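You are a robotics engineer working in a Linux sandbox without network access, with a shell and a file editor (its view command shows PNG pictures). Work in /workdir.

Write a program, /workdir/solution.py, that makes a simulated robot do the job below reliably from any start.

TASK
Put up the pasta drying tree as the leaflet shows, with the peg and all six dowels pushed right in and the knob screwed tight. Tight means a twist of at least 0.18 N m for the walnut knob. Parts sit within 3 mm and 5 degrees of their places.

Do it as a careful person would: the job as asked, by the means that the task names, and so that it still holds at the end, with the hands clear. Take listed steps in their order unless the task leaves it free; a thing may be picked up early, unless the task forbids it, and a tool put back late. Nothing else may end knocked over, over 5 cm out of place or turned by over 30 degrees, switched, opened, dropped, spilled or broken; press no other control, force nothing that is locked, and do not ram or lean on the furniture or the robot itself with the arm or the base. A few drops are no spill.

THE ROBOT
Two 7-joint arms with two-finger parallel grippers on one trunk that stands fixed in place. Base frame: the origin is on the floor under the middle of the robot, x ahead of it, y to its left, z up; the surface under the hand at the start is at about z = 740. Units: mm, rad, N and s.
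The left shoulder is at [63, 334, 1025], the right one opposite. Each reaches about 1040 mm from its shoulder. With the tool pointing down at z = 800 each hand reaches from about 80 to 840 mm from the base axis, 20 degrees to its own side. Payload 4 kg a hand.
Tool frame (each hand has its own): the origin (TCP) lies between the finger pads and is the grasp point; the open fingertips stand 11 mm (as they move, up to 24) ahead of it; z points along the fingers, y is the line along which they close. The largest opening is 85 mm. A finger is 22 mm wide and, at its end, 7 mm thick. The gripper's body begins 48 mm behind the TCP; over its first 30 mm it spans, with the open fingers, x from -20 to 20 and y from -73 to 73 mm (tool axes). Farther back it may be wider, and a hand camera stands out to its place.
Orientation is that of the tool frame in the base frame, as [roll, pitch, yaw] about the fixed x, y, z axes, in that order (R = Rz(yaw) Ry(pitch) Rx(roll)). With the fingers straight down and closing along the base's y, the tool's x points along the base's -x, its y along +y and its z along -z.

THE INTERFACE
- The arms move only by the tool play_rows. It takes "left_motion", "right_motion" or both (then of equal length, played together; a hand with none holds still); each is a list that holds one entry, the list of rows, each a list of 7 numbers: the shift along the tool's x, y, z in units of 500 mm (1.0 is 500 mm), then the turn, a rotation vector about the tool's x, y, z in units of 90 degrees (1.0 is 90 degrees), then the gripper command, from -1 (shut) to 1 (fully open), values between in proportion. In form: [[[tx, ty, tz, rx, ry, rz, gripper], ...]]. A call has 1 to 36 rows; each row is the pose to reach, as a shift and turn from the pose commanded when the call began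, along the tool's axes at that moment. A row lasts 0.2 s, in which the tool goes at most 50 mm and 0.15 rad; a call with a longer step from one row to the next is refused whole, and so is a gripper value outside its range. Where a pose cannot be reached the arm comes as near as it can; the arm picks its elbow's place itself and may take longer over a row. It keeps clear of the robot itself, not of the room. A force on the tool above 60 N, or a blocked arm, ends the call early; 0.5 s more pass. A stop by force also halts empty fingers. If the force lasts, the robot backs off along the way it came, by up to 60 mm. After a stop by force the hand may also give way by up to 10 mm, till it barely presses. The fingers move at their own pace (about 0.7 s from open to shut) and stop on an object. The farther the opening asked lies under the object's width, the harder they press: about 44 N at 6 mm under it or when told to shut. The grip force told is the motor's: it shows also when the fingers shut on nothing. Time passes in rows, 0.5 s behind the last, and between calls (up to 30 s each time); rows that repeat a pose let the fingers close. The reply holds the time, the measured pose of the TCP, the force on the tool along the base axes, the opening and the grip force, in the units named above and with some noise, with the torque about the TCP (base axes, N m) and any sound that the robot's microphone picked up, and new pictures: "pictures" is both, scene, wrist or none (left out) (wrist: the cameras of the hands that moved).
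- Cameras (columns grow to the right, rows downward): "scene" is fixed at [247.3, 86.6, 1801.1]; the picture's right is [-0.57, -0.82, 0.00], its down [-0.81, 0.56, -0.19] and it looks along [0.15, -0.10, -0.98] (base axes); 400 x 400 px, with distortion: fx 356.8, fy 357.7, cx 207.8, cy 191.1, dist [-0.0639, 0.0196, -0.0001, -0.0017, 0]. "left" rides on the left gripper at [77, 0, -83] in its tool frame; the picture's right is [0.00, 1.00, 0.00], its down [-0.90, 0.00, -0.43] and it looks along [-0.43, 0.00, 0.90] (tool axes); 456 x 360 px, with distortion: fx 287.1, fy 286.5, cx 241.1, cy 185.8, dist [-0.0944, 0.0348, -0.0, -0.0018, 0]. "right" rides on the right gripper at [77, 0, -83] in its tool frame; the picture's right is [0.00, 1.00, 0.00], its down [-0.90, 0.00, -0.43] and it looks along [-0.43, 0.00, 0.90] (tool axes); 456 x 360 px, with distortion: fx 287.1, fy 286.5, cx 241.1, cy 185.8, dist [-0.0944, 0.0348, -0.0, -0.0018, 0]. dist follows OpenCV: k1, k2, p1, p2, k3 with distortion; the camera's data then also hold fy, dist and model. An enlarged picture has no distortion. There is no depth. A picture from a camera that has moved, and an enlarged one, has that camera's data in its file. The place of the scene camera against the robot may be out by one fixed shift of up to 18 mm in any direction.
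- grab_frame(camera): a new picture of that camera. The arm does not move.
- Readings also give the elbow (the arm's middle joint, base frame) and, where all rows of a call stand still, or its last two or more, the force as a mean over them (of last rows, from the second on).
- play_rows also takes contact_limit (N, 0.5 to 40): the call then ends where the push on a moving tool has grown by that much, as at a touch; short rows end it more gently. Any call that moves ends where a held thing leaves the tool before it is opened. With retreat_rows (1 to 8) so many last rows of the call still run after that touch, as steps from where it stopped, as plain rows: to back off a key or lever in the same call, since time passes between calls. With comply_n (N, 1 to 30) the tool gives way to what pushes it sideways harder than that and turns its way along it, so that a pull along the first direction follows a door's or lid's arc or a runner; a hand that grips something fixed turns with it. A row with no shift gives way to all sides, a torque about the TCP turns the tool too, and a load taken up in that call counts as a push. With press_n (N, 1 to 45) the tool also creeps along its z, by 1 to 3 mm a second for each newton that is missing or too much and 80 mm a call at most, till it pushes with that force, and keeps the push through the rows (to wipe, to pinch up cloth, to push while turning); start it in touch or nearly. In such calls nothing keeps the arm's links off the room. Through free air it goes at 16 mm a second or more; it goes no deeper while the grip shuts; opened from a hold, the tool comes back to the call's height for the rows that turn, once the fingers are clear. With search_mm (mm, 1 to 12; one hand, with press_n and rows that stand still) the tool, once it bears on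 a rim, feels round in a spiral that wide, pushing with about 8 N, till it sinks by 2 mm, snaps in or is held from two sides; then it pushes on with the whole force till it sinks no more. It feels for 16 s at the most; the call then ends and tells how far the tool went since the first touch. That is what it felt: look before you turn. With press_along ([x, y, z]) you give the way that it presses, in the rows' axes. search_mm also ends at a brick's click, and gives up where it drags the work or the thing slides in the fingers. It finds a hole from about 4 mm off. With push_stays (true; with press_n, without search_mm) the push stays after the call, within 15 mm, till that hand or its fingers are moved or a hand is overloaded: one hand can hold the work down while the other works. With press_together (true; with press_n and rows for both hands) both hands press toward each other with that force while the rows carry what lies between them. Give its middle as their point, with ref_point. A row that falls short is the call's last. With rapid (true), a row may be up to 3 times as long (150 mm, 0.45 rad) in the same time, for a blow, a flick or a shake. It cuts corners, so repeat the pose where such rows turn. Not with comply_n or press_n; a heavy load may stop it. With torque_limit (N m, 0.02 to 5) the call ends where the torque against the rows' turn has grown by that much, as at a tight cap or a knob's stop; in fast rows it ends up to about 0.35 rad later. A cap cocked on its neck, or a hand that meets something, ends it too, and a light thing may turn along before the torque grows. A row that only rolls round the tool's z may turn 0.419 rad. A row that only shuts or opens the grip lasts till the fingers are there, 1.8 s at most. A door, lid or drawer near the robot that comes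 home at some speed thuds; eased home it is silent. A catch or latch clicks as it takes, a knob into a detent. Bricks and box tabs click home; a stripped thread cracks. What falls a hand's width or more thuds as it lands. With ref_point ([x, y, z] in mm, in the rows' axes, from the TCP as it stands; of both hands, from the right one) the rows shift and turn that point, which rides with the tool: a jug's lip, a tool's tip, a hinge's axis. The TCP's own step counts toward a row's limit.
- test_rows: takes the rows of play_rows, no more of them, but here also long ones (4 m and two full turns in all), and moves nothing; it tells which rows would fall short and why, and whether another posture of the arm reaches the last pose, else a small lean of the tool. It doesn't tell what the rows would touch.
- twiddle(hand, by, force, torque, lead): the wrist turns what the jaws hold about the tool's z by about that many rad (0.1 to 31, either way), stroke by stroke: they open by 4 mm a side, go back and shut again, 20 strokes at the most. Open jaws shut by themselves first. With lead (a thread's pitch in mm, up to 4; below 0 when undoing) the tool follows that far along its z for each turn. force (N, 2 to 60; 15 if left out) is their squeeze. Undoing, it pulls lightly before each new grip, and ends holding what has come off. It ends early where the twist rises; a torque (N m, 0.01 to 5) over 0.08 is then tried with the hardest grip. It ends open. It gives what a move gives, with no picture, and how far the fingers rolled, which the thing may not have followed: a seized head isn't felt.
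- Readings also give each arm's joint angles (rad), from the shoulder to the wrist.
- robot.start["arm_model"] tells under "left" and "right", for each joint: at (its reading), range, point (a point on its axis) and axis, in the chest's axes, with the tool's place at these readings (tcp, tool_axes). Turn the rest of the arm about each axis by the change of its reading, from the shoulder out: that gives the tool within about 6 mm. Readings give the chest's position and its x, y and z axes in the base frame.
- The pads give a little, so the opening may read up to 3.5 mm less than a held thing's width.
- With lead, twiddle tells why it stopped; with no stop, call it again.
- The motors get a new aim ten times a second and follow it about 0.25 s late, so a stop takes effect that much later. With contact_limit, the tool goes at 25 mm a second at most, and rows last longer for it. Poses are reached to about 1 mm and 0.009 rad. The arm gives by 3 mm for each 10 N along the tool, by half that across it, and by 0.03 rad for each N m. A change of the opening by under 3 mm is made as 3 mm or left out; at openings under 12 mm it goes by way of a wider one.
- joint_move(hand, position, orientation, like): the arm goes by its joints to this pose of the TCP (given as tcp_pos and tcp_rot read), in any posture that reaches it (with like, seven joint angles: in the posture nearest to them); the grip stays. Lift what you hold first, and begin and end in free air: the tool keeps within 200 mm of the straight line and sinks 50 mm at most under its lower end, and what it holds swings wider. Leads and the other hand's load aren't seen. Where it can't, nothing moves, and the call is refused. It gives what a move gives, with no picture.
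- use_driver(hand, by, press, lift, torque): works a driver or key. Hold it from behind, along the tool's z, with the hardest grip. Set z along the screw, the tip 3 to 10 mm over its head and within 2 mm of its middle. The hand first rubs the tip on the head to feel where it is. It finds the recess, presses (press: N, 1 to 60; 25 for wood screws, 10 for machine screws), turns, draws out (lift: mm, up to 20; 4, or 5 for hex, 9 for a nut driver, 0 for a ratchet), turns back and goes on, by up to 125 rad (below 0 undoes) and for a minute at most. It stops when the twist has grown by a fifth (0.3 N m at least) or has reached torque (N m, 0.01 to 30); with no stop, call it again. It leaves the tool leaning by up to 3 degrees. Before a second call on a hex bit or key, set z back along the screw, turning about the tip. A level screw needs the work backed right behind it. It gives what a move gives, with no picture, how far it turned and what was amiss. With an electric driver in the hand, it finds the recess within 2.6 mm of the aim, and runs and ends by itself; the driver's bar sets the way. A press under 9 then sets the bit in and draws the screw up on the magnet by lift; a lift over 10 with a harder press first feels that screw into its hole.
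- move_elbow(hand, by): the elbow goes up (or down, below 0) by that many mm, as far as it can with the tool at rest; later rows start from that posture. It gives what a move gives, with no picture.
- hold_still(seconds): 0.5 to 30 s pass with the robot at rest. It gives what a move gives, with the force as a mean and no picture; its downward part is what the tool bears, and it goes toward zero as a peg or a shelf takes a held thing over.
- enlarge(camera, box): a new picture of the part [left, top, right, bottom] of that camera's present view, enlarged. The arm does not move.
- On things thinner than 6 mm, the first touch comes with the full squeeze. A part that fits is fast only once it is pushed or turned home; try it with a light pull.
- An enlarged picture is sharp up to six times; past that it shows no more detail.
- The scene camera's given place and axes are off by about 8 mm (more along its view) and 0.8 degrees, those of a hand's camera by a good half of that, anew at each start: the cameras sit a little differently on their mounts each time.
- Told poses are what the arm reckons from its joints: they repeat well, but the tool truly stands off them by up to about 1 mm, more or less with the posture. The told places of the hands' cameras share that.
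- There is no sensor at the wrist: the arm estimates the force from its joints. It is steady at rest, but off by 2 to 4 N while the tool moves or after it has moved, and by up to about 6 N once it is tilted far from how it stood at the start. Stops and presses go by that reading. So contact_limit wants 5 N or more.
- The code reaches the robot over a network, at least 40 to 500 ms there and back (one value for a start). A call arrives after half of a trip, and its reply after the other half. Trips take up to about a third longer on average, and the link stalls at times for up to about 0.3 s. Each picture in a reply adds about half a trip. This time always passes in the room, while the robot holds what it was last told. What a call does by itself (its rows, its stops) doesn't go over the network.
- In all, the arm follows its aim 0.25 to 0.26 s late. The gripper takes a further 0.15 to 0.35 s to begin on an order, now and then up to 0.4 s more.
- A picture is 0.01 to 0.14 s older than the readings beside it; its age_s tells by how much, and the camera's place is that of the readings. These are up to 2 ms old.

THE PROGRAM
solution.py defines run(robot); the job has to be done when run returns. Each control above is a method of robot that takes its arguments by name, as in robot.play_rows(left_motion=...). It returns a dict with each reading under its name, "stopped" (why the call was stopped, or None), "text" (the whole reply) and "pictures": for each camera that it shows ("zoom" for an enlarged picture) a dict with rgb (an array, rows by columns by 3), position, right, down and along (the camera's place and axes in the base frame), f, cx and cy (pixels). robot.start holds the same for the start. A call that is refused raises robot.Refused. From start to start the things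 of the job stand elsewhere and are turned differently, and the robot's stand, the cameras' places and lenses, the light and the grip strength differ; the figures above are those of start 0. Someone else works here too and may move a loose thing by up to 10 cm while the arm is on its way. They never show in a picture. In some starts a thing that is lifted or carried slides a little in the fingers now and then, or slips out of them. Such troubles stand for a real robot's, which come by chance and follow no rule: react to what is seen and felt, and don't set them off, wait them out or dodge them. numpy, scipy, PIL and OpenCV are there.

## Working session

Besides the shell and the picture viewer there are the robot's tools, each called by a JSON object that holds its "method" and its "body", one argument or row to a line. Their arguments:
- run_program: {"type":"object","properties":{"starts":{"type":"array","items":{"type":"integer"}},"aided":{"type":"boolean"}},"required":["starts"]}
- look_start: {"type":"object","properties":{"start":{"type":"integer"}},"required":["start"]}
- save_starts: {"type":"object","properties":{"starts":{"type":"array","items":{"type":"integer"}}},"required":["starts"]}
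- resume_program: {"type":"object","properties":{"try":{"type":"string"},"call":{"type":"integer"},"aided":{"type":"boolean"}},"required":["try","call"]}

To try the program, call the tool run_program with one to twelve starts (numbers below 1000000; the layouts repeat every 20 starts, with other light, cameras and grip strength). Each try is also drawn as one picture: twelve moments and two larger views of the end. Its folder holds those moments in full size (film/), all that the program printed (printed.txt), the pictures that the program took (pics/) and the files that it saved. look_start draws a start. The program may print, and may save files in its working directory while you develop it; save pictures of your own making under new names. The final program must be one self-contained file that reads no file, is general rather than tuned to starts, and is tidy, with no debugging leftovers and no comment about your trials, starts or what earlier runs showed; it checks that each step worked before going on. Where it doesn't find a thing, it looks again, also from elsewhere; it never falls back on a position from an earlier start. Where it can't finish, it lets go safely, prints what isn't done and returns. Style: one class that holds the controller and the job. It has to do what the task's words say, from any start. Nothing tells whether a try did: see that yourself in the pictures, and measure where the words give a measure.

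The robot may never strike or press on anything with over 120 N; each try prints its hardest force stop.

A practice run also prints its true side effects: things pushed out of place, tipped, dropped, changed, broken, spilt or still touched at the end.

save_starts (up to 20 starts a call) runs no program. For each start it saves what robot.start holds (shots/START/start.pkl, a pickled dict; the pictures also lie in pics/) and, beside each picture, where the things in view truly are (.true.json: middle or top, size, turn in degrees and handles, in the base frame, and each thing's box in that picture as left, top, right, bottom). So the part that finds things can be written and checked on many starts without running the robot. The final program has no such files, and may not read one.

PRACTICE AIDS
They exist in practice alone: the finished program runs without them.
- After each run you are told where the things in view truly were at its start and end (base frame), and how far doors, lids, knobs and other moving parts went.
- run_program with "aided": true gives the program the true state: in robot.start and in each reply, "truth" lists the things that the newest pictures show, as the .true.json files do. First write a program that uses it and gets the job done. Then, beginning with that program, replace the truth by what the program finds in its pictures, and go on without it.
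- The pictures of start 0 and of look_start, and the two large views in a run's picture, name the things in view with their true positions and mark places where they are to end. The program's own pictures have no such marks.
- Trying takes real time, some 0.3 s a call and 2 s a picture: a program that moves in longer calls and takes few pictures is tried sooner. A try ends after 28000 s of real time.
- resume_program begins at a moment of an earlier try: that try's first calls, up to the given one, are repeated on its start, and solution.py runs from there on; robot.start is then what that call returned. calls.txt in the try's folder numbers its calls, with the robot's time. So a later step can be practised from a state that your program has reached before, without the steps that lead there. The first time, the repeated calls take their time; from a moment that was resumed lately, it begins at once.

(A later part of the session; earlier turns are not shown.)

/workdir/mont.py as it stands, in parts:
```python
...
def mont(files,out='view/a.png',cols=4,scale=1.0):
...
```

```bash
cd /workdir && cat layouts.txt && cat t1.py && cat probe2.py && cat mont.py
```

```text
== 0 L [519.9, 351.0, 1033.7] R [525.5, -138.5, 1021.7] chest [0.0, 0.1, 1024.9] cam [ 247.3   86.6 1801.1]
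    beech dowel [351.0, 300.0, 761.0] [150.0, 10.0, 10.0] 5.0 6 [755.0, 766.0]
    beech post [633.0, -284.0, 751.0] [25.0, 22.0, 228.0] 9.0 90 [740.0, 762.0]
    dowel rest [358.0, 215.0, 750.0] [210.0, 120.0, 21.0] -85.0 0 [740.0, 761.0]
    leaflet [856.0, -99.0, 873.0] [420.0, 193.0, 265.0] -109.0 0 [740.0, 1005.0]
    marble foot [521.0, -22.0, 773.0] [160.0, 160.0, 66.0] -9.0 0 [740.0, 806.0]
    walnut head [390.0, -310.0, 753.0] [67.0, 58.0, 26.0] 130.0 0 [740.0, 766.0]
    walnut knob [381.0, -102.0, 754.0] [30.0, 30.0, 29.0] -141.0 0 [740.0, 769.0]
    walnut peg [473.0, -151.0, 748.0] [16.0, 62.0, 16.0] -90.0 0 [740.0, 756.0]
== 1 L [470.7, 448.9, 1070.0] R [530.3, -119.1, 1021.5] chest [-0.1, 0.0, 1024.9] cam [ 218.2 -881.2 1696.8]
    beech dowel [483.0, 272.0, 761.0] [150.0, 10.0, 10.0] -38.0 6 [755.0, 766.0]
    beech post [615.0, -192.0, 751.0] [25.0, 22.0, 228.0] 8.0 90 [740.0, 762.0]
    dowel rest [535.0, 338.0, 750.0] [210.0, 120.0, 21.0] -128.0 0 [740.0, 761.0]
    leaflet [841.0, 27.0, 873.0] [420.0, 193.0, 265.0] -74.0 0 [740.0, 1005.0]
    marble foot [450.0, 19.0, 773.0] [160.0, 160.0, 66.0] -92.0 0 [740.0, 806.0]
    walnut head [340.0, -276.0, 753.0] [67.0, 58.0, 26.0] 167.0 0 [740.0, 766.0]
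    walnut knob [470.0, -128.0, 754.0] [30.0, 30.0, 29.0] -101.0 0 [740.0, 769.0]
    walnut peg [291.0, -19.0, 748.0] [16.0, 62.0, 16.0] 21.0 0 [740.0, 756.0]
== 2 L [493.5, 227.2, 1017.9] R [429.1, -164.7, 1075.7] chest [0.1, -0.1, 1024.9] cam [  44.2 -681.5 1369.1]
    beech dowel [494.0, 129.0, 761.0] [150.0, 10.0, 10.0] -26.0 6 [755.0, 766.0]
    beech post [417.0, -358.0, 751.0] [25.0, 22.0, 228.0] 22.0 90 [740.0, 762.0]
    dowel rest [530.0, 205.0, 750.0] [210.0, 120.0, 21.0] -116.0 0 [740.0, 761.0]
    marble foot [380.0, -53.0, 773.0] [160.0, 160.0, 66.0] -166.0 0 [740.0, 806.0]
    walnut head [614.0, -59.0, 753.0] [67.0, 58.0, 26.0] -110.0 0 [740.0, 766.0]
    walnut knob [547.0, -317.0, 754.0] [30.0, 30.0, 29.0] 54.0 0 [740.0, 769.0]
    walnut peg [447.0, -201.0, 748.0] [16.0, 62.0, 16.0] 34.0 0 [740.0, 756.0]
== 3 L [414.4, 199.0, 1076.1] R [452.1, -81.4, 1055.5] chest [0.2, -0.1, 1024.9] cam [ 490.5  747.4 1386.4]
    beech dowel [502.0, 346.0, 761.0] [150.0, 10.0, 10.0] 7.0 6 [755.0, 766.0]
    beech post [698.0, -193.0, 751.0] [25.0, 22.0, 228.0] -1.0 90 [740.0, 762.0]
    dowel rest [512.0, 262.0, 750.0] [210.0, 120.0, 21.0] -83.0 0 [740.0, 761.0]
    marble foot [429.0, 50.0, 773.0] [160.0, 160.0, 66.0] 89.0 0 [740.0, 806.0]
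    walnut head [577.0, -56.0, 753.0] [67.0, 58.0, 26.0] 122.0 0 [740.0, 766.0]
    walnut knob [496.0, -163.0, 754.0] [30.0, 30.0, 29.0] -93.0 0 [740.0, 769.0]
    walnut peg [420.0, -281.0, 748.0] [16.0, 62.0, 16.0] 51.0 0 [740.0, 756.0]
== 4 L [498.5, 421.6, 1082.8] R [375.9, -18.1, 1055.1] chest [0.0, -0.1, 1024.8] cam [  49.9  686.5 1408.7]
    beech dowel [486.0, 436.0, 761.0] [150.0, 10.0, 10.0] 18.0 6 [755.0, 766.0]
    beech post [524.0, -268.0, 751.0] [25.0, 22.0, 228.0] -12.0 90 [740.0, 762.0]
    dowel rest [513.0, 355.0, 750.0] [210.0, 120.0, 21.0] -72.0 0 [740.0, 761.0]
    marble foot [549.0, 26.0, 773.0] [160.0, 160.0, 66.0] 160.0 0 [740.0, 806.0]
    walnut head [331.0, 50.0, 753.0] [67.0, 58.0, 26.0] -43.0 0 [740.0, 766.0]
    walnut knob [651.0, -123.0, 754.0] [30.0, 30.0, 29.0] 111.0 0 [740.0, 769.0]
    walnut peg [337.0, -82.0, 748.0] [16.0, 62.0, 16.0] 43.0 0 [740.0, 756.0]
== 5 L [483.0, 248.9, 1067.2] R [491.4, -231.0, 1055.4] chest [0.1, 0.2, 1024.8] cam [ 254.2 -696.5 1459.8]
    beech dowel [366.0, 166.0, 761.0] [150.0, 10.0, 10.0] -13.0 6 [755.0, 766.0]
    beech post [507.0, -325.0, 751.0] [25.0, 22.0, 228.0] 3.0 90 [740.0, 762.0]
    dowel rest [386.0, 248.0, 750.0] [210.0, 120.0, 21.0] -103.0 0 [740.0, 761.0]
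    leaflet [847.0, -114.0, 873.0] [420.0, 193.0, 265.0] -81.0 0 [740.0, 1005.0]
    marble foot [517.0, -3.0, 773.0] [160.0, 160.0, 66.0] 126.0 0 [740.0, 806.0]
    walnut head [343.0, 76.0, 753.0] [67.0, 58.0, 26.0] -75.0 0 [740.0, 766.0]
    walnut knob [666.0, -338.0, 754.0] [30.0, 30.0, 29.0] -67.0 0 [740.0, 769.0]
    walnut peg [406.0, -285.0, 748.0] [16.0, 62.0, 16.0] 40.0 0 [740.0, 756.0]
== 6 L [513.1, 179.2, 1040.5] R [488.4, -240.7, 1069.3] chest [-0.1, -0.3, 1024.8] cam [ 209.1 -692.2 1911.8]
    beech dowel [494.0, 181.0, 761.0] [150.0, 10.0, 10.0] -30.0 6 [755.0, 766.0]
    beech post [640.0, -306.0, 751.0] [25.0, 22.0, 228.0] -1.0 90 [740.0, 762.0]
    dowel rest [536.0, 254.0, 750.0] [210.0, 120.0, 21.0] -120.0 0 [740.0, 761.0]
    marble foot [698.0, -56.0, 773.0] [160.0, 160.0, 66.0] 46.0 0 [740.0, 806.0]
    walnut head [485.0, -19.0, 753.0] [67.0, 58.0, 26.0] -54.0 0 [740.0, 766.0]
    walnut knob [770.0, -274.0, 754.0] [30.0, 30.0, 29.0] -166.0 0 [740.0, 769.0]
    walnut peg [458.0, -311.0, 748.0] [16.0, 62.0, 16.0] -97.0 0 [740.0, 756.0]
== 7 L [429.2, 333.9, 1086.1] R [533.7, -102.8, 1016.7] chest [-0.1, -0.0, 1024.9] cam [ -184.1 -1271.7  1716.1]
    beech dowel [501.0, 274.0, 761.0] [150.0, 10.0, 10.0] -36.0 6 [755.0, 766.0]
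    beech post [582.0, -229.0, 751.0] [25.0, 22.0, 228.0] -18.0 90 [740.0, 762.0]
    dowel rest [551.0, 342.0, 750.0] [210.0, 120.0, 21.0] -126.0 0 [740.0, 761.0]
    leaflet [827.0, 79.0, 873.0] [420.0, 193.0, 265.0] -94.0 0 [740.0, 1005.0]
    marble foot [507.0, 45.0, 773.0] [160.0, 160.0, 66.0] 124.0 0 [740.0, 806.0]
    walnut head [393.0, -126.0, 753.0] [67.0, 58.0, 26.0] 175.0 0 [740.0, 766.0]
    walnut knob [404.0, -261.0, 754.0] [30.0, 30.0, 29.0] -126.0 0 [740.0, 769.0]
    walnut peg [331.0, -193.0, 748.0] [16.0, 62.0, 16.0] 178.0 0 [740.0, 756.0]
== 8 L [458.1, 292.1, 1035.5] R [442.2, -125.5, 1085.7] chest [-0.0, -0.0, 1024.9] cam [-257.4 -898.1 2068.2]
    beech dowel [457.0, 335.0, 761.0] [150.0, 10.0, 10.0] 25.0 6 [755.0, 766.0]
    beech post [587.0, -284.0, 751.0] [25.0, 22.0, 228.0] -10.0 90 [740.0, 762.0]
    dowel rest [493.0, 257.0, 750.0] [210.0, 120.0, 21.0] -65.0 0 [740.0, 761.0]
    marble foot [461.0, -31.0, 773.0] [160.0, 160.0, 66.0] 129.0 0 [740.0, 806.0]
    walnut head [359.0, -387.0, 753.0] [67.0, 58.0, 26.0] 56.0 0 [740.0, 766.0]
    walnut knob [477.0, -320.0, 754.0] [30.0, 30.0, 29.0] -123.0 0 [740.0, 769.0]
    walnut peg [463.0, -177.0, 748.0] [16.0, 62.0, 16.0] -90.0 0 [740.0, 756.0]
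== 9 L [528.4, 317.3, 1006.7] R [373.7, -43.1, 1040.2] chest [-0.1, -0.0, 1024.7] cam [ 214.6    3.6 1826.9]
    beech dowel [478.0, 418.0, 761.0] [150.0, 10.0, 10.0] 6.0 6 [755.0, 766.0]
    beech post [612.0, -272.0, 751.0] [25.0, 22.0, 228.0] 1.0 90 [740.0, 762.0]
    dowel rest [487.0, 333.0, 750.0] [210.0, 120.0, 21.0] -84.0 0 [740.0, 761.0]
    leaflet [783.0, 120.0, 873.0] [420.0, 193.0, 265.0] -98.0 0 [740.0, 1005.0]
    marble foot [483.0, 67.0, 773.0] [160.0, 160.0, 66.0] -111.0 0 [740.0, 806.0]
    walnut head [539.0, -298.0, 753.0] [67.0, 58.0, 26.0] 153.0 0 [740.0, 766.0]
    walnut knob [539.0, -429.0, 754.0] [30.0, 30.0, 29.0] -29.0 0 [740.0, 769.0]
    walnut peg [338.0, -9.0, 748.0] [16.0, 62.0, 16.0] -42.0 0 [740.0, 756.0]
== 10 L [530.4, 335.3, 994.6] R [508.2, -192.6, 1010.0] chest [-0.0, 0.0, 1024.9] cam [  -74.9 -1671.4  2097.9]
    beech dowel [456.0, 187.0, 761.0] [150.0, 10.0, 10.0] -3.0 6 [755.0, 766.0]
    beech post [664.0, -264.0, 751.0] [25.0, 22.0, 228.0] 9.0 90 [740.0, 762.0]
    dowel rest [461.0, 271.0, 750.0] [210.0, 120.0, 21.0] -93.0 0 [740.0, 761.0]
    leaflet [857.0, 129.0, 873.0] [420.0, 193.0, 265.0] -74.0 0 [740.0, 1005.0]
    marble foot [484.0, 18.0, 773.0] [160.0, 160.0, 66.0] -78.0 0 [740.0, 806.0]
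    walnut head [388.0, -232.0, 753.0] [67.0, 58.0, 26.0] 42.0 0 [740.0, 766.0]
    walnut knob [567.0, -373.0, 754.0] [30.0, 30.0, 29.0] 71.0 0 [740.0, 769.0]
    walnut peg [572.0, -205.0, 748.0] [16.0, 62.0, 16.0] -124.0 0 [740.0, 756.0]
== 11 L [481.7, 251.8, 1061.9] R [429.6, -163.6, 1082.6] chest [0.1, -0.2, 1024.8] cam [  92.9 -720.7 1430.4]
    beech dowel [464.0, 297.0, 761.0] [150.0, 10.0, 10.0] 32.0 6 [755.0, 766.0]
    beech post [517.0, -282.0, 751.0] [25.0, 22.0, 228.0] -13.0 90 [740.0, 762.0]
    dowel rest [509.0, 224.0, 750.0] [210.0, 120.0, 21.0] -58.0 0 [740.0, 761.0]
    marble foot [500.0, -39.0, 773.0] [160.0, 160.0, 66.0] 36.0 0 [740.0, 806.0]
    walnut head [421.0, -462.0, 753.0] [67.0, 58.0, 26.0] -82.0 0 [740.0, 766.0]
    walnut knob [365.0, -317.0, 754.0] [30.0, 30.0, 29.0] -31.0 0 [740.0, 769.0]
    walnut peg [315.0, -171.0, 748.0] [16.0, 62.0, 16.0] 131.0 0 [740.0, 756.0]
== 12 L [507.1, 196.2, 1014.6] R [500.4, -209.3, 1010.1] chest [0.1, 0.1, 1024.8] cam [ 135.7 -781.3 1363.1]
    beech dowel [448.0, 156.0, 761.0] [150.0, 10.0, 10.0] -31.0 6 [755.0, 766.0]
    beech post [535.0, -367.0, 751.0] [25.0, 22.0, 228.0] -14.0 90 [740.0, 762.0]
    dowel rest [492.0, 228.0, 750.0] [210.0, 120.0, 21.0] -121.0 0 [740.0, 761.0]
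    leaflet [809.0, -73.0, 873.0] [420.0, 193.0, 265.0] -80.0 0 [740.0, 1005.0]
    marble foot [414.0, -72.0, 773.0] [160.0, 160.0, 66.0] -136.0 0 [740.0, 806.0]
    walnut head [607.0, -93.0, 753.0] [67.0, 58.0, 26.0] 42.0 0 [740.0, 766.0]
    walnut knob [452.0, -235.0, 754.0] [30.0, 30.0, 29.0] 67.0 0 [740.0, 769.0]
    walnut peg [379.0, -285.0, 748.0] [16.0, 62.0, 16.0] 6.0 0 [740.0, 756.0]
== 13 L [471.1, 414.1, 1019.6] R [374.4, -33.4, 1066.4] chest [0.1, -0.2, 1025.0] cam [ 421.7 -445.6 1553. ]
    beech dowel [528.0, 510.0, 761.0] [150.0, 10.0, 10.0] 10.0 6 [755.0, 766.0]
    beech post [570.0, -153.0, 751.0] [25.0, 22.0, 228.0] -2.0 90 [740.0, 762.0]
    dowel rest [543.0, 426.0, 750.0] [210.0, 120.0, 21.0] -80.0 0 [740.0, 761.0]
    marble foot [531.0, 109.0, 773.0] [160.0, 160.0, 66.0] 75.0 0 [740.0, 806.0]
    walnut head [647.0, -104.0, 753.0] [67.0, 58.0, 26.0] 180.0 0 [740.0, 766.0]
    walnut knob [628.0, -197.0, 754.0] [30.0, 30.0, 29.0] 101.0 0 [740.0, 769.0]
    walnut peg [485.0, -45.0, 748.0] [16.0, 62.0, 16.0] 108.0 0 [740.0, 756.0]
== 14 L [439.8, 319.4, 1071.4] R [533.6, -102.9, 1017.4] chest [-0.1, 0.1, 1024.6] cam [ 458.2  790.8 1404. ]
    beech dowel [366.0, 405.0, 761.0] [150.0, 10.0, 10.0] 4.0 6 [755.0, 766.0]
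    beech post [481.0, -239.0, 751.0] [25.0, 22.0, 228.0] 21.0 90 [740.0, 762.0]
    dowel rest [372.0, 319.0, 750.0] [210.0, 120.0, 21.0] -86.0 0 [740.0, 761.0]
    leaflet [843.0, 11.0, 873.0] [420.0, 193.0, 265.0] -105.0 0 [740.0, 1005.0]
    marble foot [498.0, 34.0, 773.0] [160.0, 160.0, 66.0] -151.0 0 [740.0, 806.0]
    walnut head [645.0, -137.0, 753.0] [67.0, 58.0, 26.0] 82.0 0 [740.0, 766.0]
    walnut knob [264.0, -289.0, 754.0] [30.0, 30.0, 29.0] 168.0 0 [740.0, 769.0]
    walnut peg [285.0, -158.0, 748.0] [16.0, 62.0, 16.0] 109.0 0 [740.0, 756.0]
== 15 L [496.7, 217.8, 1023.4] R [414.1, -199.5, 1094.1] chest [-0.0, -0.1, 1024.9] cam [ -25.7 -950.1 1625.2]
    beech dowel [572.0, 94.0, 761.0] [150.0, 10.0, 10.0] -16.0 6 [755.0, 766.0]
    beech post [722.0, -358.0, 751.0] [25.0, 22.0, 228.0] -25.0 90 [740.0, 762.0]
    dowel rest [595.0, 175.0, 750.0] [210.0, 120.0, 21.0] -106.0 0 [740.0, 761.0]
    marble foot [636.0, -106.0, 773.0] [160.0, 160.0, 66.0] -80.0 0 [740.0, 806.0]
    walnut head [458.0, -426.0, 753.0] [67.0, 58.0, 26.0] -136.0 0 [740.0, 766.0]
    walnut knob [430.0, -244.0, 754.0] [30.0, 30.0, 29.0] 71.0 0 [740.0, 769.0]
    walnut peg [501.0, -118.0, 748.0] [16.0, 62.0, 16.0] -33.0 0 [740.0, 756.0]
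== 16 L [413.8, 201.3, 1084.2] R [453.7, -77.9, 1049.4] chest [-0.1, -0.1, 1025.0] cam [   59.  -1181.4  1327.2]
    beech dowel [444.0, 238.0, 761.0] [150.0, 10.0, 10.0] -20.0 6 [755.0, 766.0]
    beech post [567.0, -304.0, 751.0] [25.0, 22.0, 228.0] 19.0 90 [740.0, 762.0]
    dowel rest [473.0, 317.0, 750.0] [210.0, 120.0, 21.0] -110.0 0 [740.0, 761.0]
    leaflet [757.0, 14.0, 873.0] [420.0, 193.0, 265.0] -90.0 0 [740.0, 1005.0]
    marble foot [336.0, 45.0, 773.0] [160.0, 160.0, 66.0] -164.0 0 [740.0, 806.0]
    walnut head [500.0, -58.0, 753.0] [67.0, 58.0, 26.0] -89.0 0 [740.0, 766.0]
    walnut knob [382.0, -394.0, 754.0] [30.0, 30.0, 29.0] -80.0 0 [740.0, 769.0]
    walnut peg [309.0, -287.0, 748.0] [16.0, 62.0, 16.0] 85.0 0 [740.0, 756.0]
== 17 L [467.4, 278.3, 1075.8] R [534.3, -99.0, 988.4] chest [-0.2, 0.0, 1024.8] cam [ 480.7 -707.2 1397.8]
    beech dowel [451.0, 200.0, 761.0] [150.0, 10.0, 10.0] -19.0 6 [755.0, 766.0]
    beech post [680.0, -226.0, 751.0] [25.0, 22.0, 228.0] 7.0 90 [740.0, 762.0]
    dowel rest [479.0, 280.0, 750.0] [210.0, 120.0, 21.0] -109.0 0 [740.0, 761.0]
    leaflet [921.0, -69.0, 873.0] [420.0, 193.0, 265.0] -84.0 0 [740.0, 1005.0]
    marble foot [620.0, 22.0, 773.0] [160.0, 160.0, 66.0] -138.0 0 [740.0, 806.0]
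    walnut head [565.0, -196.0, 753.0] [67.0, 58.0, 26.0] 43.0 0 [740.0, 766.0]
    walnut knob [432.0, -363.0, 754.0] [30.0, 30.0, 29.0] -55.0 0 [740.0, 769.0]
    walnut peg [429.0, -160.0, 748.0] [16.0, 62.0, 16.0] -147.0 0 [740.0, 756.0]
== 18 L [489.1, 578.1, 1007.8] R [375.4, -28.4, 1020.6] chest [0.1, 0.0, 1024.7] cam [-126.6  505.  1544.5]
    beech dowel [436.0, 463.0, 761.0] [150.0, 10.0, 10.0] 29.0 6 [755.0, 766.0]
    beech post [553.0, -134.0, 751.0] [25.0, 22.0, 228.0] -8.0 90 [740.0, 762.0]
    dowel rest [477.0, 388.0, 750.0] [210.0, 120.0, 21.0] -61.0 0 [740.0, 761.0]
    marble foot [496.0, 124.0, 773.0] [160.0, 160.0, 66.0] -132.0 0 [740.0, 806.0]
    walnut head [378.0, -257.0, 753.0] [67.0, 58.0, 26.0] 73.0 0 [740.0, 766.0]
    walnut knob [352.0, -111.0, 754.0] [30.0, 30.0, 29.0] 105.0 0 [740.0, 769.0]
    walnut peg [297.0, -21.0, 748.0] [16.0, 62.0, 16.0] 87.0 0 [740.0, 756.0]
== 19 L [493.6, 228.7, 1046.5] R [525.8, -135.2, 985.9] chest [-0.2, -0.0, 1025.0] cam [ -56.   344.6 1580.8]
    beech dowel [470.0, 347.0, 761.0] [150.0, 10.0, 10.0] 4.0 6 [755.0, 766.0]
    beech post [515.0, -388.0, 751.0] [25.0, 22.0, 228.0] -19.0 90 [740.0, 762.0]
    dowel rest [476.0, 262.0, 750.0] [210.0, 120.0, 21.0] -86.0 0 [740.0, 761.0]
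    leaflet [745.0, 64.0, 873.0] [420.0, 193.0, 265.0] -86.0 0 [740.0, 1005.0]
    marble foot [499.0, -37.0, 773.0] [160.0, 160.0, 66.0] -100.0 0 [740.0, 806.0]
    walnut head [337.0, -162.0, 753.0] [67.0, 58.0, 26.0] -154.0 0 [740.0, 766.0]
    walnut knob [636.0, -332.0, 754.0] [30.0, 30.0, 29.0] 57.0 0 [740.0, 769.0]
    walnut peg [430.0, -237.0, 748.0] [16.0, 62.0, 16.0] -98.0 0 [740.0, 756.0]
import pickle,time,sys
exec(open('src/a_geom.py').read())
from mont import mont
np.set_printoptions(precision=2,suppress=True,linewidth=200)
MOUNT=frame([77,0,-83],Rotation.from_matrix(np.array([[0,1,0],[-0.9028,0,-0.43],[-0.43,0,0.9028]]).T).as_matrix())
def mkview(d,mount=MOUNT,ref=None):
    p=d['pic']; v=Record(camera=d['tcp']@mount,f=p['f'],centre=np.array([p['cx'],p['cy']]),rgb=p['rgb'],tool=d['tcp'],smooth=cv2.GaussianBlur(p['rgb'].astype(np.float32),(0,0),0.7),fingers=placed(fingers(d['opening']),d['tcp']))
    v.blind=grown(silhouette(v,v.fingers),9); t=tones(p['rgb']); v.ref=np.median(t[~v.blind],0) if ref is None else ref; v.tones=t-v.ref
    return v
def overlay(v,shapes,others=()):
    im=cv2.resize(v.rgb[...,::-1],None,fx=2,fy=2,interpolation=cv2.INTER_CUBIC)
    for s in shapes:
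        for u in seen_edges(v,s,others)[1]: cv2.circle(im,tuple(((u*2+.5)*16).astype(int)),18,(0,255,0),-1,cv2.LINE_AA,4)
    return im
if __name__=='__main__':
    ims=[]
    for s in (3,6,13,16):
        D=pickle.load(open(f'runs/007_start{s}/data.pkl','rb'))
        v=mkview(D[2]); M=materials(v)
        im=v.rgb[...,::-1].copy()
        for k,c in dict(wood=(0,120,255),beech=(0,255,255),walnut=(0,0,255),marble=(255,255,255),table=(90,40,0)).items(): im[M[k]]=c
        im[v.blind]=im[v.blind]//2+np.array([0,60,0],'uint8'); ims.append(im)
        for k in ('walnut','wood','marble'):
            print(s,k,[(b.middle[:2].round(),round(b.length),round(b.width),round(b.area),b.whole) for b in blobs(v,M[k],752)])
    import json
    j=json.load(open('runs/004_start0/pics/007_left.json')); rgb=cv2.imread('runs/004_start0/pics/007_left.png')[...,::-1]
    rgb=cv2.undistort(rgb,np.array([[j['f'],0,j['cx']],[0,j['fy'],j['cy']],[0,0,1]]),np.array(j['dist']))
    v=mkview(dict(pic=dict(j,rgb=rgb),tcp=EYE,opening=10.6)); im=v.rgb[...,::-1].copy()*1; im[silhouette(v,v.fingers)>0,1]+=60; ims.append(im)
    D=pickle.load(open('runs/005_start7/data.pkl','rb'))
    HE=MOUNT@twist(np.array([2.379,-0.203,-3.404,-0.00365,-0.0001,-0.0007]))
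    v=mkview(D[19],HE); im=v.rgb[...,::-1].copy(); im[silhouette(v,v.fingers)>0,1]+=60; ims.append(im)
    mont(ims,cols=3,scale=1.1)
import pickle
MOUNT=frame([77,0,-83],Rot.from_matrix(np.array([[0,1,0],[-0.903,0,-0.43],[-0.43,0,0.903]]).T).as_matrix())
class C:
    def __init__(s,robot):
        s.r=robot; s.last=robot.start; s.arm={h:Arm(robot.start,h) for h in ('left','right')}; s.g={'left':1,'right':1}; s.data=[]
    def pose(s,h): return frame(s.last[h+'_tcp_pos'],Rot.from_euler('xyz',s.last[h+'_tcp_rot']).as_matrix())
    def q(s,h): return np.array(s.last[h+'_joint angles'])
    def brief(s,h,tag=''):
        l=s.last
        print(tag,h,'t',l['t'],l[h+'_tcp_pos'],'F',l[h+'_wrist_force'],'T',l[h+'_wrist_torque'],'op',l[h+'_opening'],l[h+'_gripper_force'],l['stopped'] or '',
          *[x for x in l['text'].split('\n') if not x.startswith(('left','right','chest','t:'))])
    def go(s,h,T,g=None,step=40,turn=0.12,hold=1,quiet=False,**kw):
        if g is not None: s.g[h]=g
        D=inv(s.pose(h))@T; d=D[:3,3]; w=rotvec(D[:3,:3])
        n=min(34,int(max(np.linalg.norm(d)/step,np.linalg.norm(w)/turn))+1)
        rows=[list(d*k/n/500)+list(w*k/n/(np.pi/2))+[s.g[h]] for k in range(1,n+1)]
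        rows+=[rows[-1]]*hold
        s.last=s.r.play_rows(**{h+'_motion':[rows]},**kw)
        E=inv(T)@s.pose(h)
        if not quiet: s.brief(h,'go err %.1f %.3f'%(np.linalg.norm(E[:3,3]),np.linalg.norm(rotvec(E[:3,:3]))))
    def grip(s,h,mm):
        s.g[h]=float(np.clip(mm/42.5-1,-1,1))
        s.last=s.r.play_rows(**{h+'_motion':[[[0]*6+[s.g[h]]]*2]}); s.brief(h,'grip')
    def jump(s,h,T,seed=None):
        q,e=s.arm[h].ik(T,s.q(h) if seed is None else seed)
        if e>1: print('IK fail',e,q.round(2)); return False
        t=s.last['t']
        try: s.last=s.r.joint_move(hand=h,position=list(T[:3,3]),orientation=list(Rot.from_matrix(T[:3,:3]).as_euler('xyz')),like=list(q))
        except s.r.Refused as x: print('refused',x); return False
        E=inv(T)@s.pose(h)
        print('jump',h,'%.1fs err %.1f %.3f'%(s.last['t']-t,np.linalg.norm(E[:3,3]),np.linalg.norm(rotvec(E[:3,:3]))),q.round(2),'dq',abs(q-s.q(h)).max().round(2),s.last['stopped'] or '')
        return True
    def zoom(s,h,target,size,tag=''):
        s.last=s.r.hold_still(seconds=0.5)
        v=(inv(s.pose(h)@MOUNT)@np.r_[target,1])[:3]
        u=241+287*v[0]/v[2]; w=186+287*v[1]/v[2]; r=min(179,287*size/2/v[2])
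        u=np.clip(u,r*456/360,456-r*456/360); w=np.clip(w,r,360-r)
        x=s.r.enlarge(camera=h,box=[int(u-r*456/360),int(w-r),int(u+r*456/360),int(w+r)])
        s.data.append(dict(tag=tag,hand=h,tcp=s.pose(h),pic=x['pictures']['zoom'],truth=x.get('truth'),opening=s.last[h+'_opening'],q=s.q(h)))
        pickle.dump(s.data,open('data.pkl','wb'))
        return x
def eye(target,az,tilt,dist):
    R=facing(az,tilt); M=frame(R=R)@MOUNT
    return frame(np.array(target)-M[:3,2]*dist-M[:3,3],R)
def find(r,name):
    return [t for t in r['truth'] if t['name']==name]
import cv2,glob,sys,numpy as np,os
def mont(files,out='view/a.png',cols=4,scale=1.0):
    ims=[]
    for f in files:
        i=cv2.imread(f) if isinstance(f,str) else f
        i=cv2.resize(i,(int(456*scale),int(360*scale)),interpolation=cv2.INTER_CUBIC if scale>1 else cv2.INTER_AREA)
        if isinstance(f,str): cv2.putText(i,os.path.basename(f)[:-4],(3,14),0,0.5,(0,255,255),1)
        ims.append(i)
    while len(ims)%cols: ims.append(np.zeros_like(ims[0]))
    cv2.imwrite(out,np.vstack([np.hstack(ims[r:r+cols]) for r in range(0,len(ims),cols)]))
if __name__=='__main__':
    mont(sys.argv[3:],cols=int(sys.argv[1]),scale=float(sys.argv[2]))
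```

```bash
cd /workdir && cat solution.py | sed -n 60,200p; cat d1.py; ls runs/*; cat runs/007_start3/printed.txt | head -60
```

```text
        if q is not None and (LIM-abs(q)).min()>0.05: o.append((((s-25)/60)**2+(np.clip(0.4-(LIM-abs(q)),0,None)**2).sum()*10,q))
    return min(o,key=lambda x:x[0])[1] if o else None
import pickle
MOUNT=frame([77,0,-83],Rot.from_matrix(np.array([[0,1,0],[-0.903,0,-0.43],[-0.43,0,0.903]]).T).as_matrix())
class C:
    def __init__(s,robot):
        s.r=robot; s.last=robot.start; s.arm={h:Arm(robot.start,h) for h in ('left','right')}; s.g={'left':1,'right':1}; s.data=[]
    def pose(s,h): return frame(s.last[h+'_tcp_pos'],Rot.from_euler('xyz',s.last[h+'_tcp_rot']).as_matrix())
    def q(s,h): return np.array(s.last[h+'_joint angles'])
    def brief(s,h,tag=''):
        l=s.last
        print(tag,h,'t',l['t'],l[h+'_tcp_pos'],'F',l[h+'_wrist_force'],'T',l[h+'_wrist_torque'],'op',l[h+'_opening'],l[h+'_gripper_force'],l['stopped'] or '',
          *[x for x in l['text'].split('\n') if not x.startswith(('left','right','chest','t:'))])
    def go(s,h,T,g=None,step=40,turn=0.12,hold=1,quiet=False,**kw):
        if g is not None: s.g[h]=g
        D=inv(s.pose(h))@T; d=D[:3,3]; w=rotvec(D[:3,:3])
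        n=min(34,int(max(np.linalg.norm(d)/step,np.linalg.norm(w)/turn))+1)
        rows=[list(d*k/n/500)+list(w*k/n/(np.pi/2))+[s.g[h]] for k in range(1,n+1)]
        rows+=[rows[-1]]*hold
        s.last=s.r.play_rows(**{h+'_motion':[rows]},**kw)
        E=inv(T)@s.pose(h)
        if not quiet: s.brief(h,'go err %.1f %.3f'%(np.linalg.norm(E[:3,3]),np.linalg.norm(rotvec(E[:3,:3]))))
    def grip(s,h,mm):
        s.g[h]=float(np.clip(mm/42.5-1,-1,1))
        s.last=s.r.play_rows(**{h+'_motion':[[[0]*6+[s.g[h]]]*2]}); s.brief(h,'grip')
    def jump(s,h,T,seed=None):
        q,e=s.arm[h].ik(T,s.q(h) if seed is None else seed)
        if e>1: print('IK fail',e,q.round(2)); return False
        t=s.last['t']
        try: s.last=s.r.joint_move(hand=h,position=list(T[:3,3]),orientation=list(Rot.from_matrix(T[:3,:3]).as_euler('xyz')),like=list(q))
        except s.r.Refused as x: print('refused',x); return False
        E=inv(T)@s.pose(h)
        print('jump',h,'%.1fs err %.1f %.3f'%(s.last['t']-t,np.linalg.norm(E[:3,3]),np.linalg.norm(rotvec(E[:3,:3]))),q.round(2),'dq',abs(q-s.q(h)).max().round(2),s.last['stopped'] or '')
        return True
    def zoom(s,h,target,size,tag=''):
        s.last=s.r.hold_still(seconds=0.5)
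        v=(inv(s.pose(h)@MOUNT)@np.r_[target,1])[:3]
        u=241+287*v[0]/v[2]; w=186+287*v[1]/v[2]; r=min(179,287*size/2/v[2])
        u=np.clip(u,r*456/360,456-r*456/360); w=np.clip(w,r,360-r)
        x=s.r.enlarge(camera=h,box=[int(u-r*456/360),int(w-r),int(u+r*456/360),int(w+r)])
        s.data.append(dict(tag=tag,hand=h,tcp=s.pose(h),pic=x['pictures']['zoom'],truth=x.get('truth'),opening=s.last[h+'_opening'],q=s.q(h)))
        pickle.dump(s.data,open('data.pkl','wb'))
        return x
def eye(target,az,tilt,dist):
    R=facing(az,tilt); M=frame(R=R)@MOUNT
    return frame(np.array(target)-M[:3,2]*dist-M[:3,3],R)
def find(r,name):
    return [t for t in r['truth'] if t['name']==name]
def run(robot):
    c=C(robot)
    def jump(h,T):
        q=best(h,T)
        if q is None: print('no ik'); return False
        try: c.last=robot.joint_move(hand=h,position=list(T[:3,3]),orientation=list(Rot.from_matrix(T[:3,:3]).as_euler('xyz')),like=list(q))
        except robot.Refused as x: print('refused',x); return False
        if c.last['stopped'] or abs(q-c.q(h)).max()>0.15: print(c.last['stopped'],q.round(2),c.q(h))
        return True
    T={}
    def full(h,tag):
        c.last=robot.hold_still(seconds=0.5)
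        x=robot.enlarge(camera=h,box=[0,0,456,360])
        c.data.append(dict(tag=tag,hand=h,tcp=c.pose(h),pic=x['pictures']['zoom'],truth=x.get('truth'),opening=c.last[h+'_opening'],q=c.q(h)))
        for k in x['truth']: T[k['name']]=k
    jump('left',frame([470,330,1100],facing(0,-12))); full('left','survey')
    jump('right',frame([450,-320,1100],facing(0,-12))); full('right','survey')
    jump('right',frame([450,-60,1100],facing(0,-12))); full('right','survey')
    def look(h,name,views,d,size,off=(0,0,0),tag=None):
        for az,tilt in views:
            t=np.array(T[name]['centre'])+off
            if jump(h,eye(t,az,tilt,d)):
                x=c.zoom(h,t,size,tag or name)
                for k in x['truth']: T[k['name']]=k
    look('right','marble foot',[(30,20),(-50,10),(-150,-45),(-230,-25)],230,170)
    look('right','walnut peg',[(-30,0)],220,110)
    look('right','walnut knob',[(-30,0)],220,110)
    look('right','walnut head',[(-30,0)],220,110)
    look('right','beech post',[(0,-5)],280,220)
    pickle.dump(c.data,open('data.pkl','wb'))
from dims import *
from scipy.optimize import least_squares
D=pickle.load(open('runs/005_start7/data.pkl','rb'))
V=[d for d in D if d['tag']=='marble foot']
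base=[told(v['pic']) for v in V]
x0=np.array([506.437,45.828,742.054,213.893,2.426,0.072,-3.573,-0.003,-0.,-0.002])
T0=[inv(b@nudge(x0[4:10]))@frame(x0[:3])@turn('z',x0[3]) for b in base]
place=lambda x,i: T0[i]@frame([0,0,50])@nudge(x[6*i:6*i+6])@frame([0,0,-50])
dm=dict(defaults(foot),H=26,c=2,Rf=27,hf=1.5,ro=15.5,rm=13.2,ri=11.25,zh=46,hw=4.9)
x,dm,ims=dimfit(foot,dm,place,np.zeros(6*len(V)),np.tile([2,2,2,.005,.005,.005],len(V)),V,fixed=['top','R','hi'],step=1.5,rounds=((6,2.5),(4,1.2),(3,0.8),(3,0.6),(3,0.6)))
Ts=[place(x,i) for i in range(len(V))]
for mode in ('cam','tcp'):
    base=[told(v['pic']) if mode=='cam' else v['tcp']@MOUNT for v in V]
    def res(y):
        o=[]
        for b,T in zip(base,Ts):
            W=b@nudge(y[4:10])@T@frame([0,0,50]); F=frame(y[:3]+[0,0,50])@turn('z',y[3])
            o.append(np.r_[W[:3,3]-F[:3,3],rotvec(W[:3,:3]@F[:3,:3].T)*200])
        return np.array(o)
    s=least_squares(lambda y:res(y).ravel(),x0); print(mode,s.x,s.x[7:]*57.3); print(res(s.x).std(0))
    if mode=='cam': print(res(s.x))
    def res2(y): return res(np.r_[y[:2],740,y[3:]])
    s=least_squares(lambda y:res2(y).ravel(),x0); print(mode,'z fixed',s.x,s.x[7:]*57.3); print(res2(s.x).std(0))
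pickle.dump(x0,open('he7.pkl','wb'))
runs/002_start0:
calls.txt
film
film.png
pics
printed.txt
solution.py

runs/003_start0:
calls.txt
film
film.png
pics
printed.txt
solution.py

runs/004_start0:
calls.txt
film
film.png
pics
printed.txt
solution.py

runs/005_start7:
calls.txt
data.pkl
film
film.png
pics
printed.txt
solution.py

runs/006_start7:
calls.txt
film
film.png
pics
printed.txt
solution.py

runs/007_start13:
calls.txt
data.pkl
film
film.png
pics
printed.txt
solution.py

runs/007_start16:
calls.txt
data.pkl
film
film.png
pics
printed.txt
solution.py

runs/007_start3:
calls.txt
data.pkl
film
film.png
pics
printed.txt
solution.py

runs/007_start6:
calls.txt
data.pkl
film
film.png
pics
printed.txt
solution.py
```

View /workdir/start0/pics/000_scene.png

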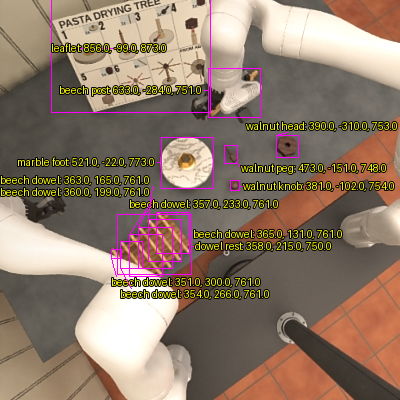

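```bash
cd /workdir && ls runs/002_start0/pics runs/003_start0/pics runs/004_start0/pics | grep png | tr '\n' ' '; cat runs/003_start0/calls.txt | head -40; python3 - <<'E'
import pickle
D=pickle.load(open('runs/005_start7/data.pkl','rb'))
for i,d in enumerate(D): print(i,d['tag'],d['hand'],d['opening'])
print(D[0]['truth'][:3])
E
```

```text
000_left.png 000_right.png 000_scene.png 002_right.png 003_zoom.png 004_zoom.png 005_zoom.png 006_zoom.png 000_left.png 000_right.png 000_scene.png 002_zoom.png 004_zoom.png 007_zoom.png 009_zoom.png 012_zoom.png 014_zoom.png 017_zoom.png 019_zoom.png 021_zoom.png 024_zoom.png 026_zoom.png 029_zoom.png 031_zoom.png 033_zoom.png 036_zoom.png 038_zoom.png 000_left.png 000_right.png 000_scene.png 004_right.png 006_right.png 007_left.png 009_right.png 027_right.png 1 2.0 s play_rows
2 2.2 s enlarge
3 4.8 s play_rows
4 5.0 s enlarge
5 9.1 s play_rows
6 9.3 s enlarge
7 13.0 s play_rows
8 13.1 s enlarge
9 16.6 s play_rows
10 16.7 s enlarge
11 18.4 s play_rows
12 18.6 s enlarge
13 22.0 s play_rows
14 22.2 s enlarge
15 24.5 s play_rows
16 24.6 s enlarge
17 26.7 s play_rows
18 26.8 s enlarge
19 29.9 s play_rows
20 30.1 s enlarge
21 32.5 s play_rows
22 32.6 s enlarge
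23 35.7 s play_rows
24 36.0 s enlarge
25 38.3 s play_rows
26 38.4 s enlarge
27 40.5 s play_rows
28 40.7 s enlarge
29 41.6 s play_rows
30 41.7 s enlarge
31 43.2 s play_rows
32 43.4 s enlarge
0 marble foot right 85.2
1 marble foot right 85.2
2 marble foot right 85.2
3 marble foot right 85.2
4 marble foot right 85.2
5 marble foot right 85.2
6 marble foot right 85.2
7 marble foot right 85.2
8 marble foot right 85.2
9 marble foot right 85.2
10 marble foot right 85.2
11 walnut peg right 85.2
12 walnut peg right 85.2
13 walnut knob right 85.2
14 walnut head right 85.2
15 walnut head right 85.2
16 walnut head right 85.2
17 beech post right 85.2
18 beech post right 85.2
19 beech post right 85.2
20 beech post right 85.2
21 beech post right 85.2
22 beech post right 85.2
23 beech post right 85.2
24 dowel rest left 85.2
25 dowel rest left 85.2
26 dowel rest left 85.2
27 dowel rest left 85.2
[{'name': 'marble foot', 'centre': [507.0, 45.0, 773.0], 'size': [160.0, 160.0, 66.0], 'yaw': 124.0, 'tilt': 0, 'foot_top_z': [740.0, 806.0]}, {'name': 'beech post', 'centre': [582.0, -229.0, 751.0], 'size': [25.0, 22.0, 228.0], 'yaw': -18.0, 'tilt': 90, 'foot_top_z': [740.0, 762.0]}, {'name': 'walnut peg', 'centre': [331.0, -193.0, 748.0], 'size': [16.0, 62.0, 16.0], 'yaw': 178.0, 'tilt': 0, 'foot_top_z': [740.0, 756.0]}]
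```

```bash
cd /workdir && python3 mont.py 2 1.3 runs/002_start0/pics/003_zoom.png runs/002_start0/pics/004_zoom.png runs/002_start0/pics/005_zoom.png runs/002_start0/pics/006_zoom.png && cp view/a.png view/leaf.png && python3 - <<'E'
import pickle
from mont import mont
D=pickle.load(open('runs/005_start7/data.pkl','rb'))
mont([D[i]['pic']['rgb'][...,::-1].copy() for i in (0,3,11,12,13,14,15,17,19,24,25,27)],cols=4,scale=0.85)
E
```

```text
(no output)
```

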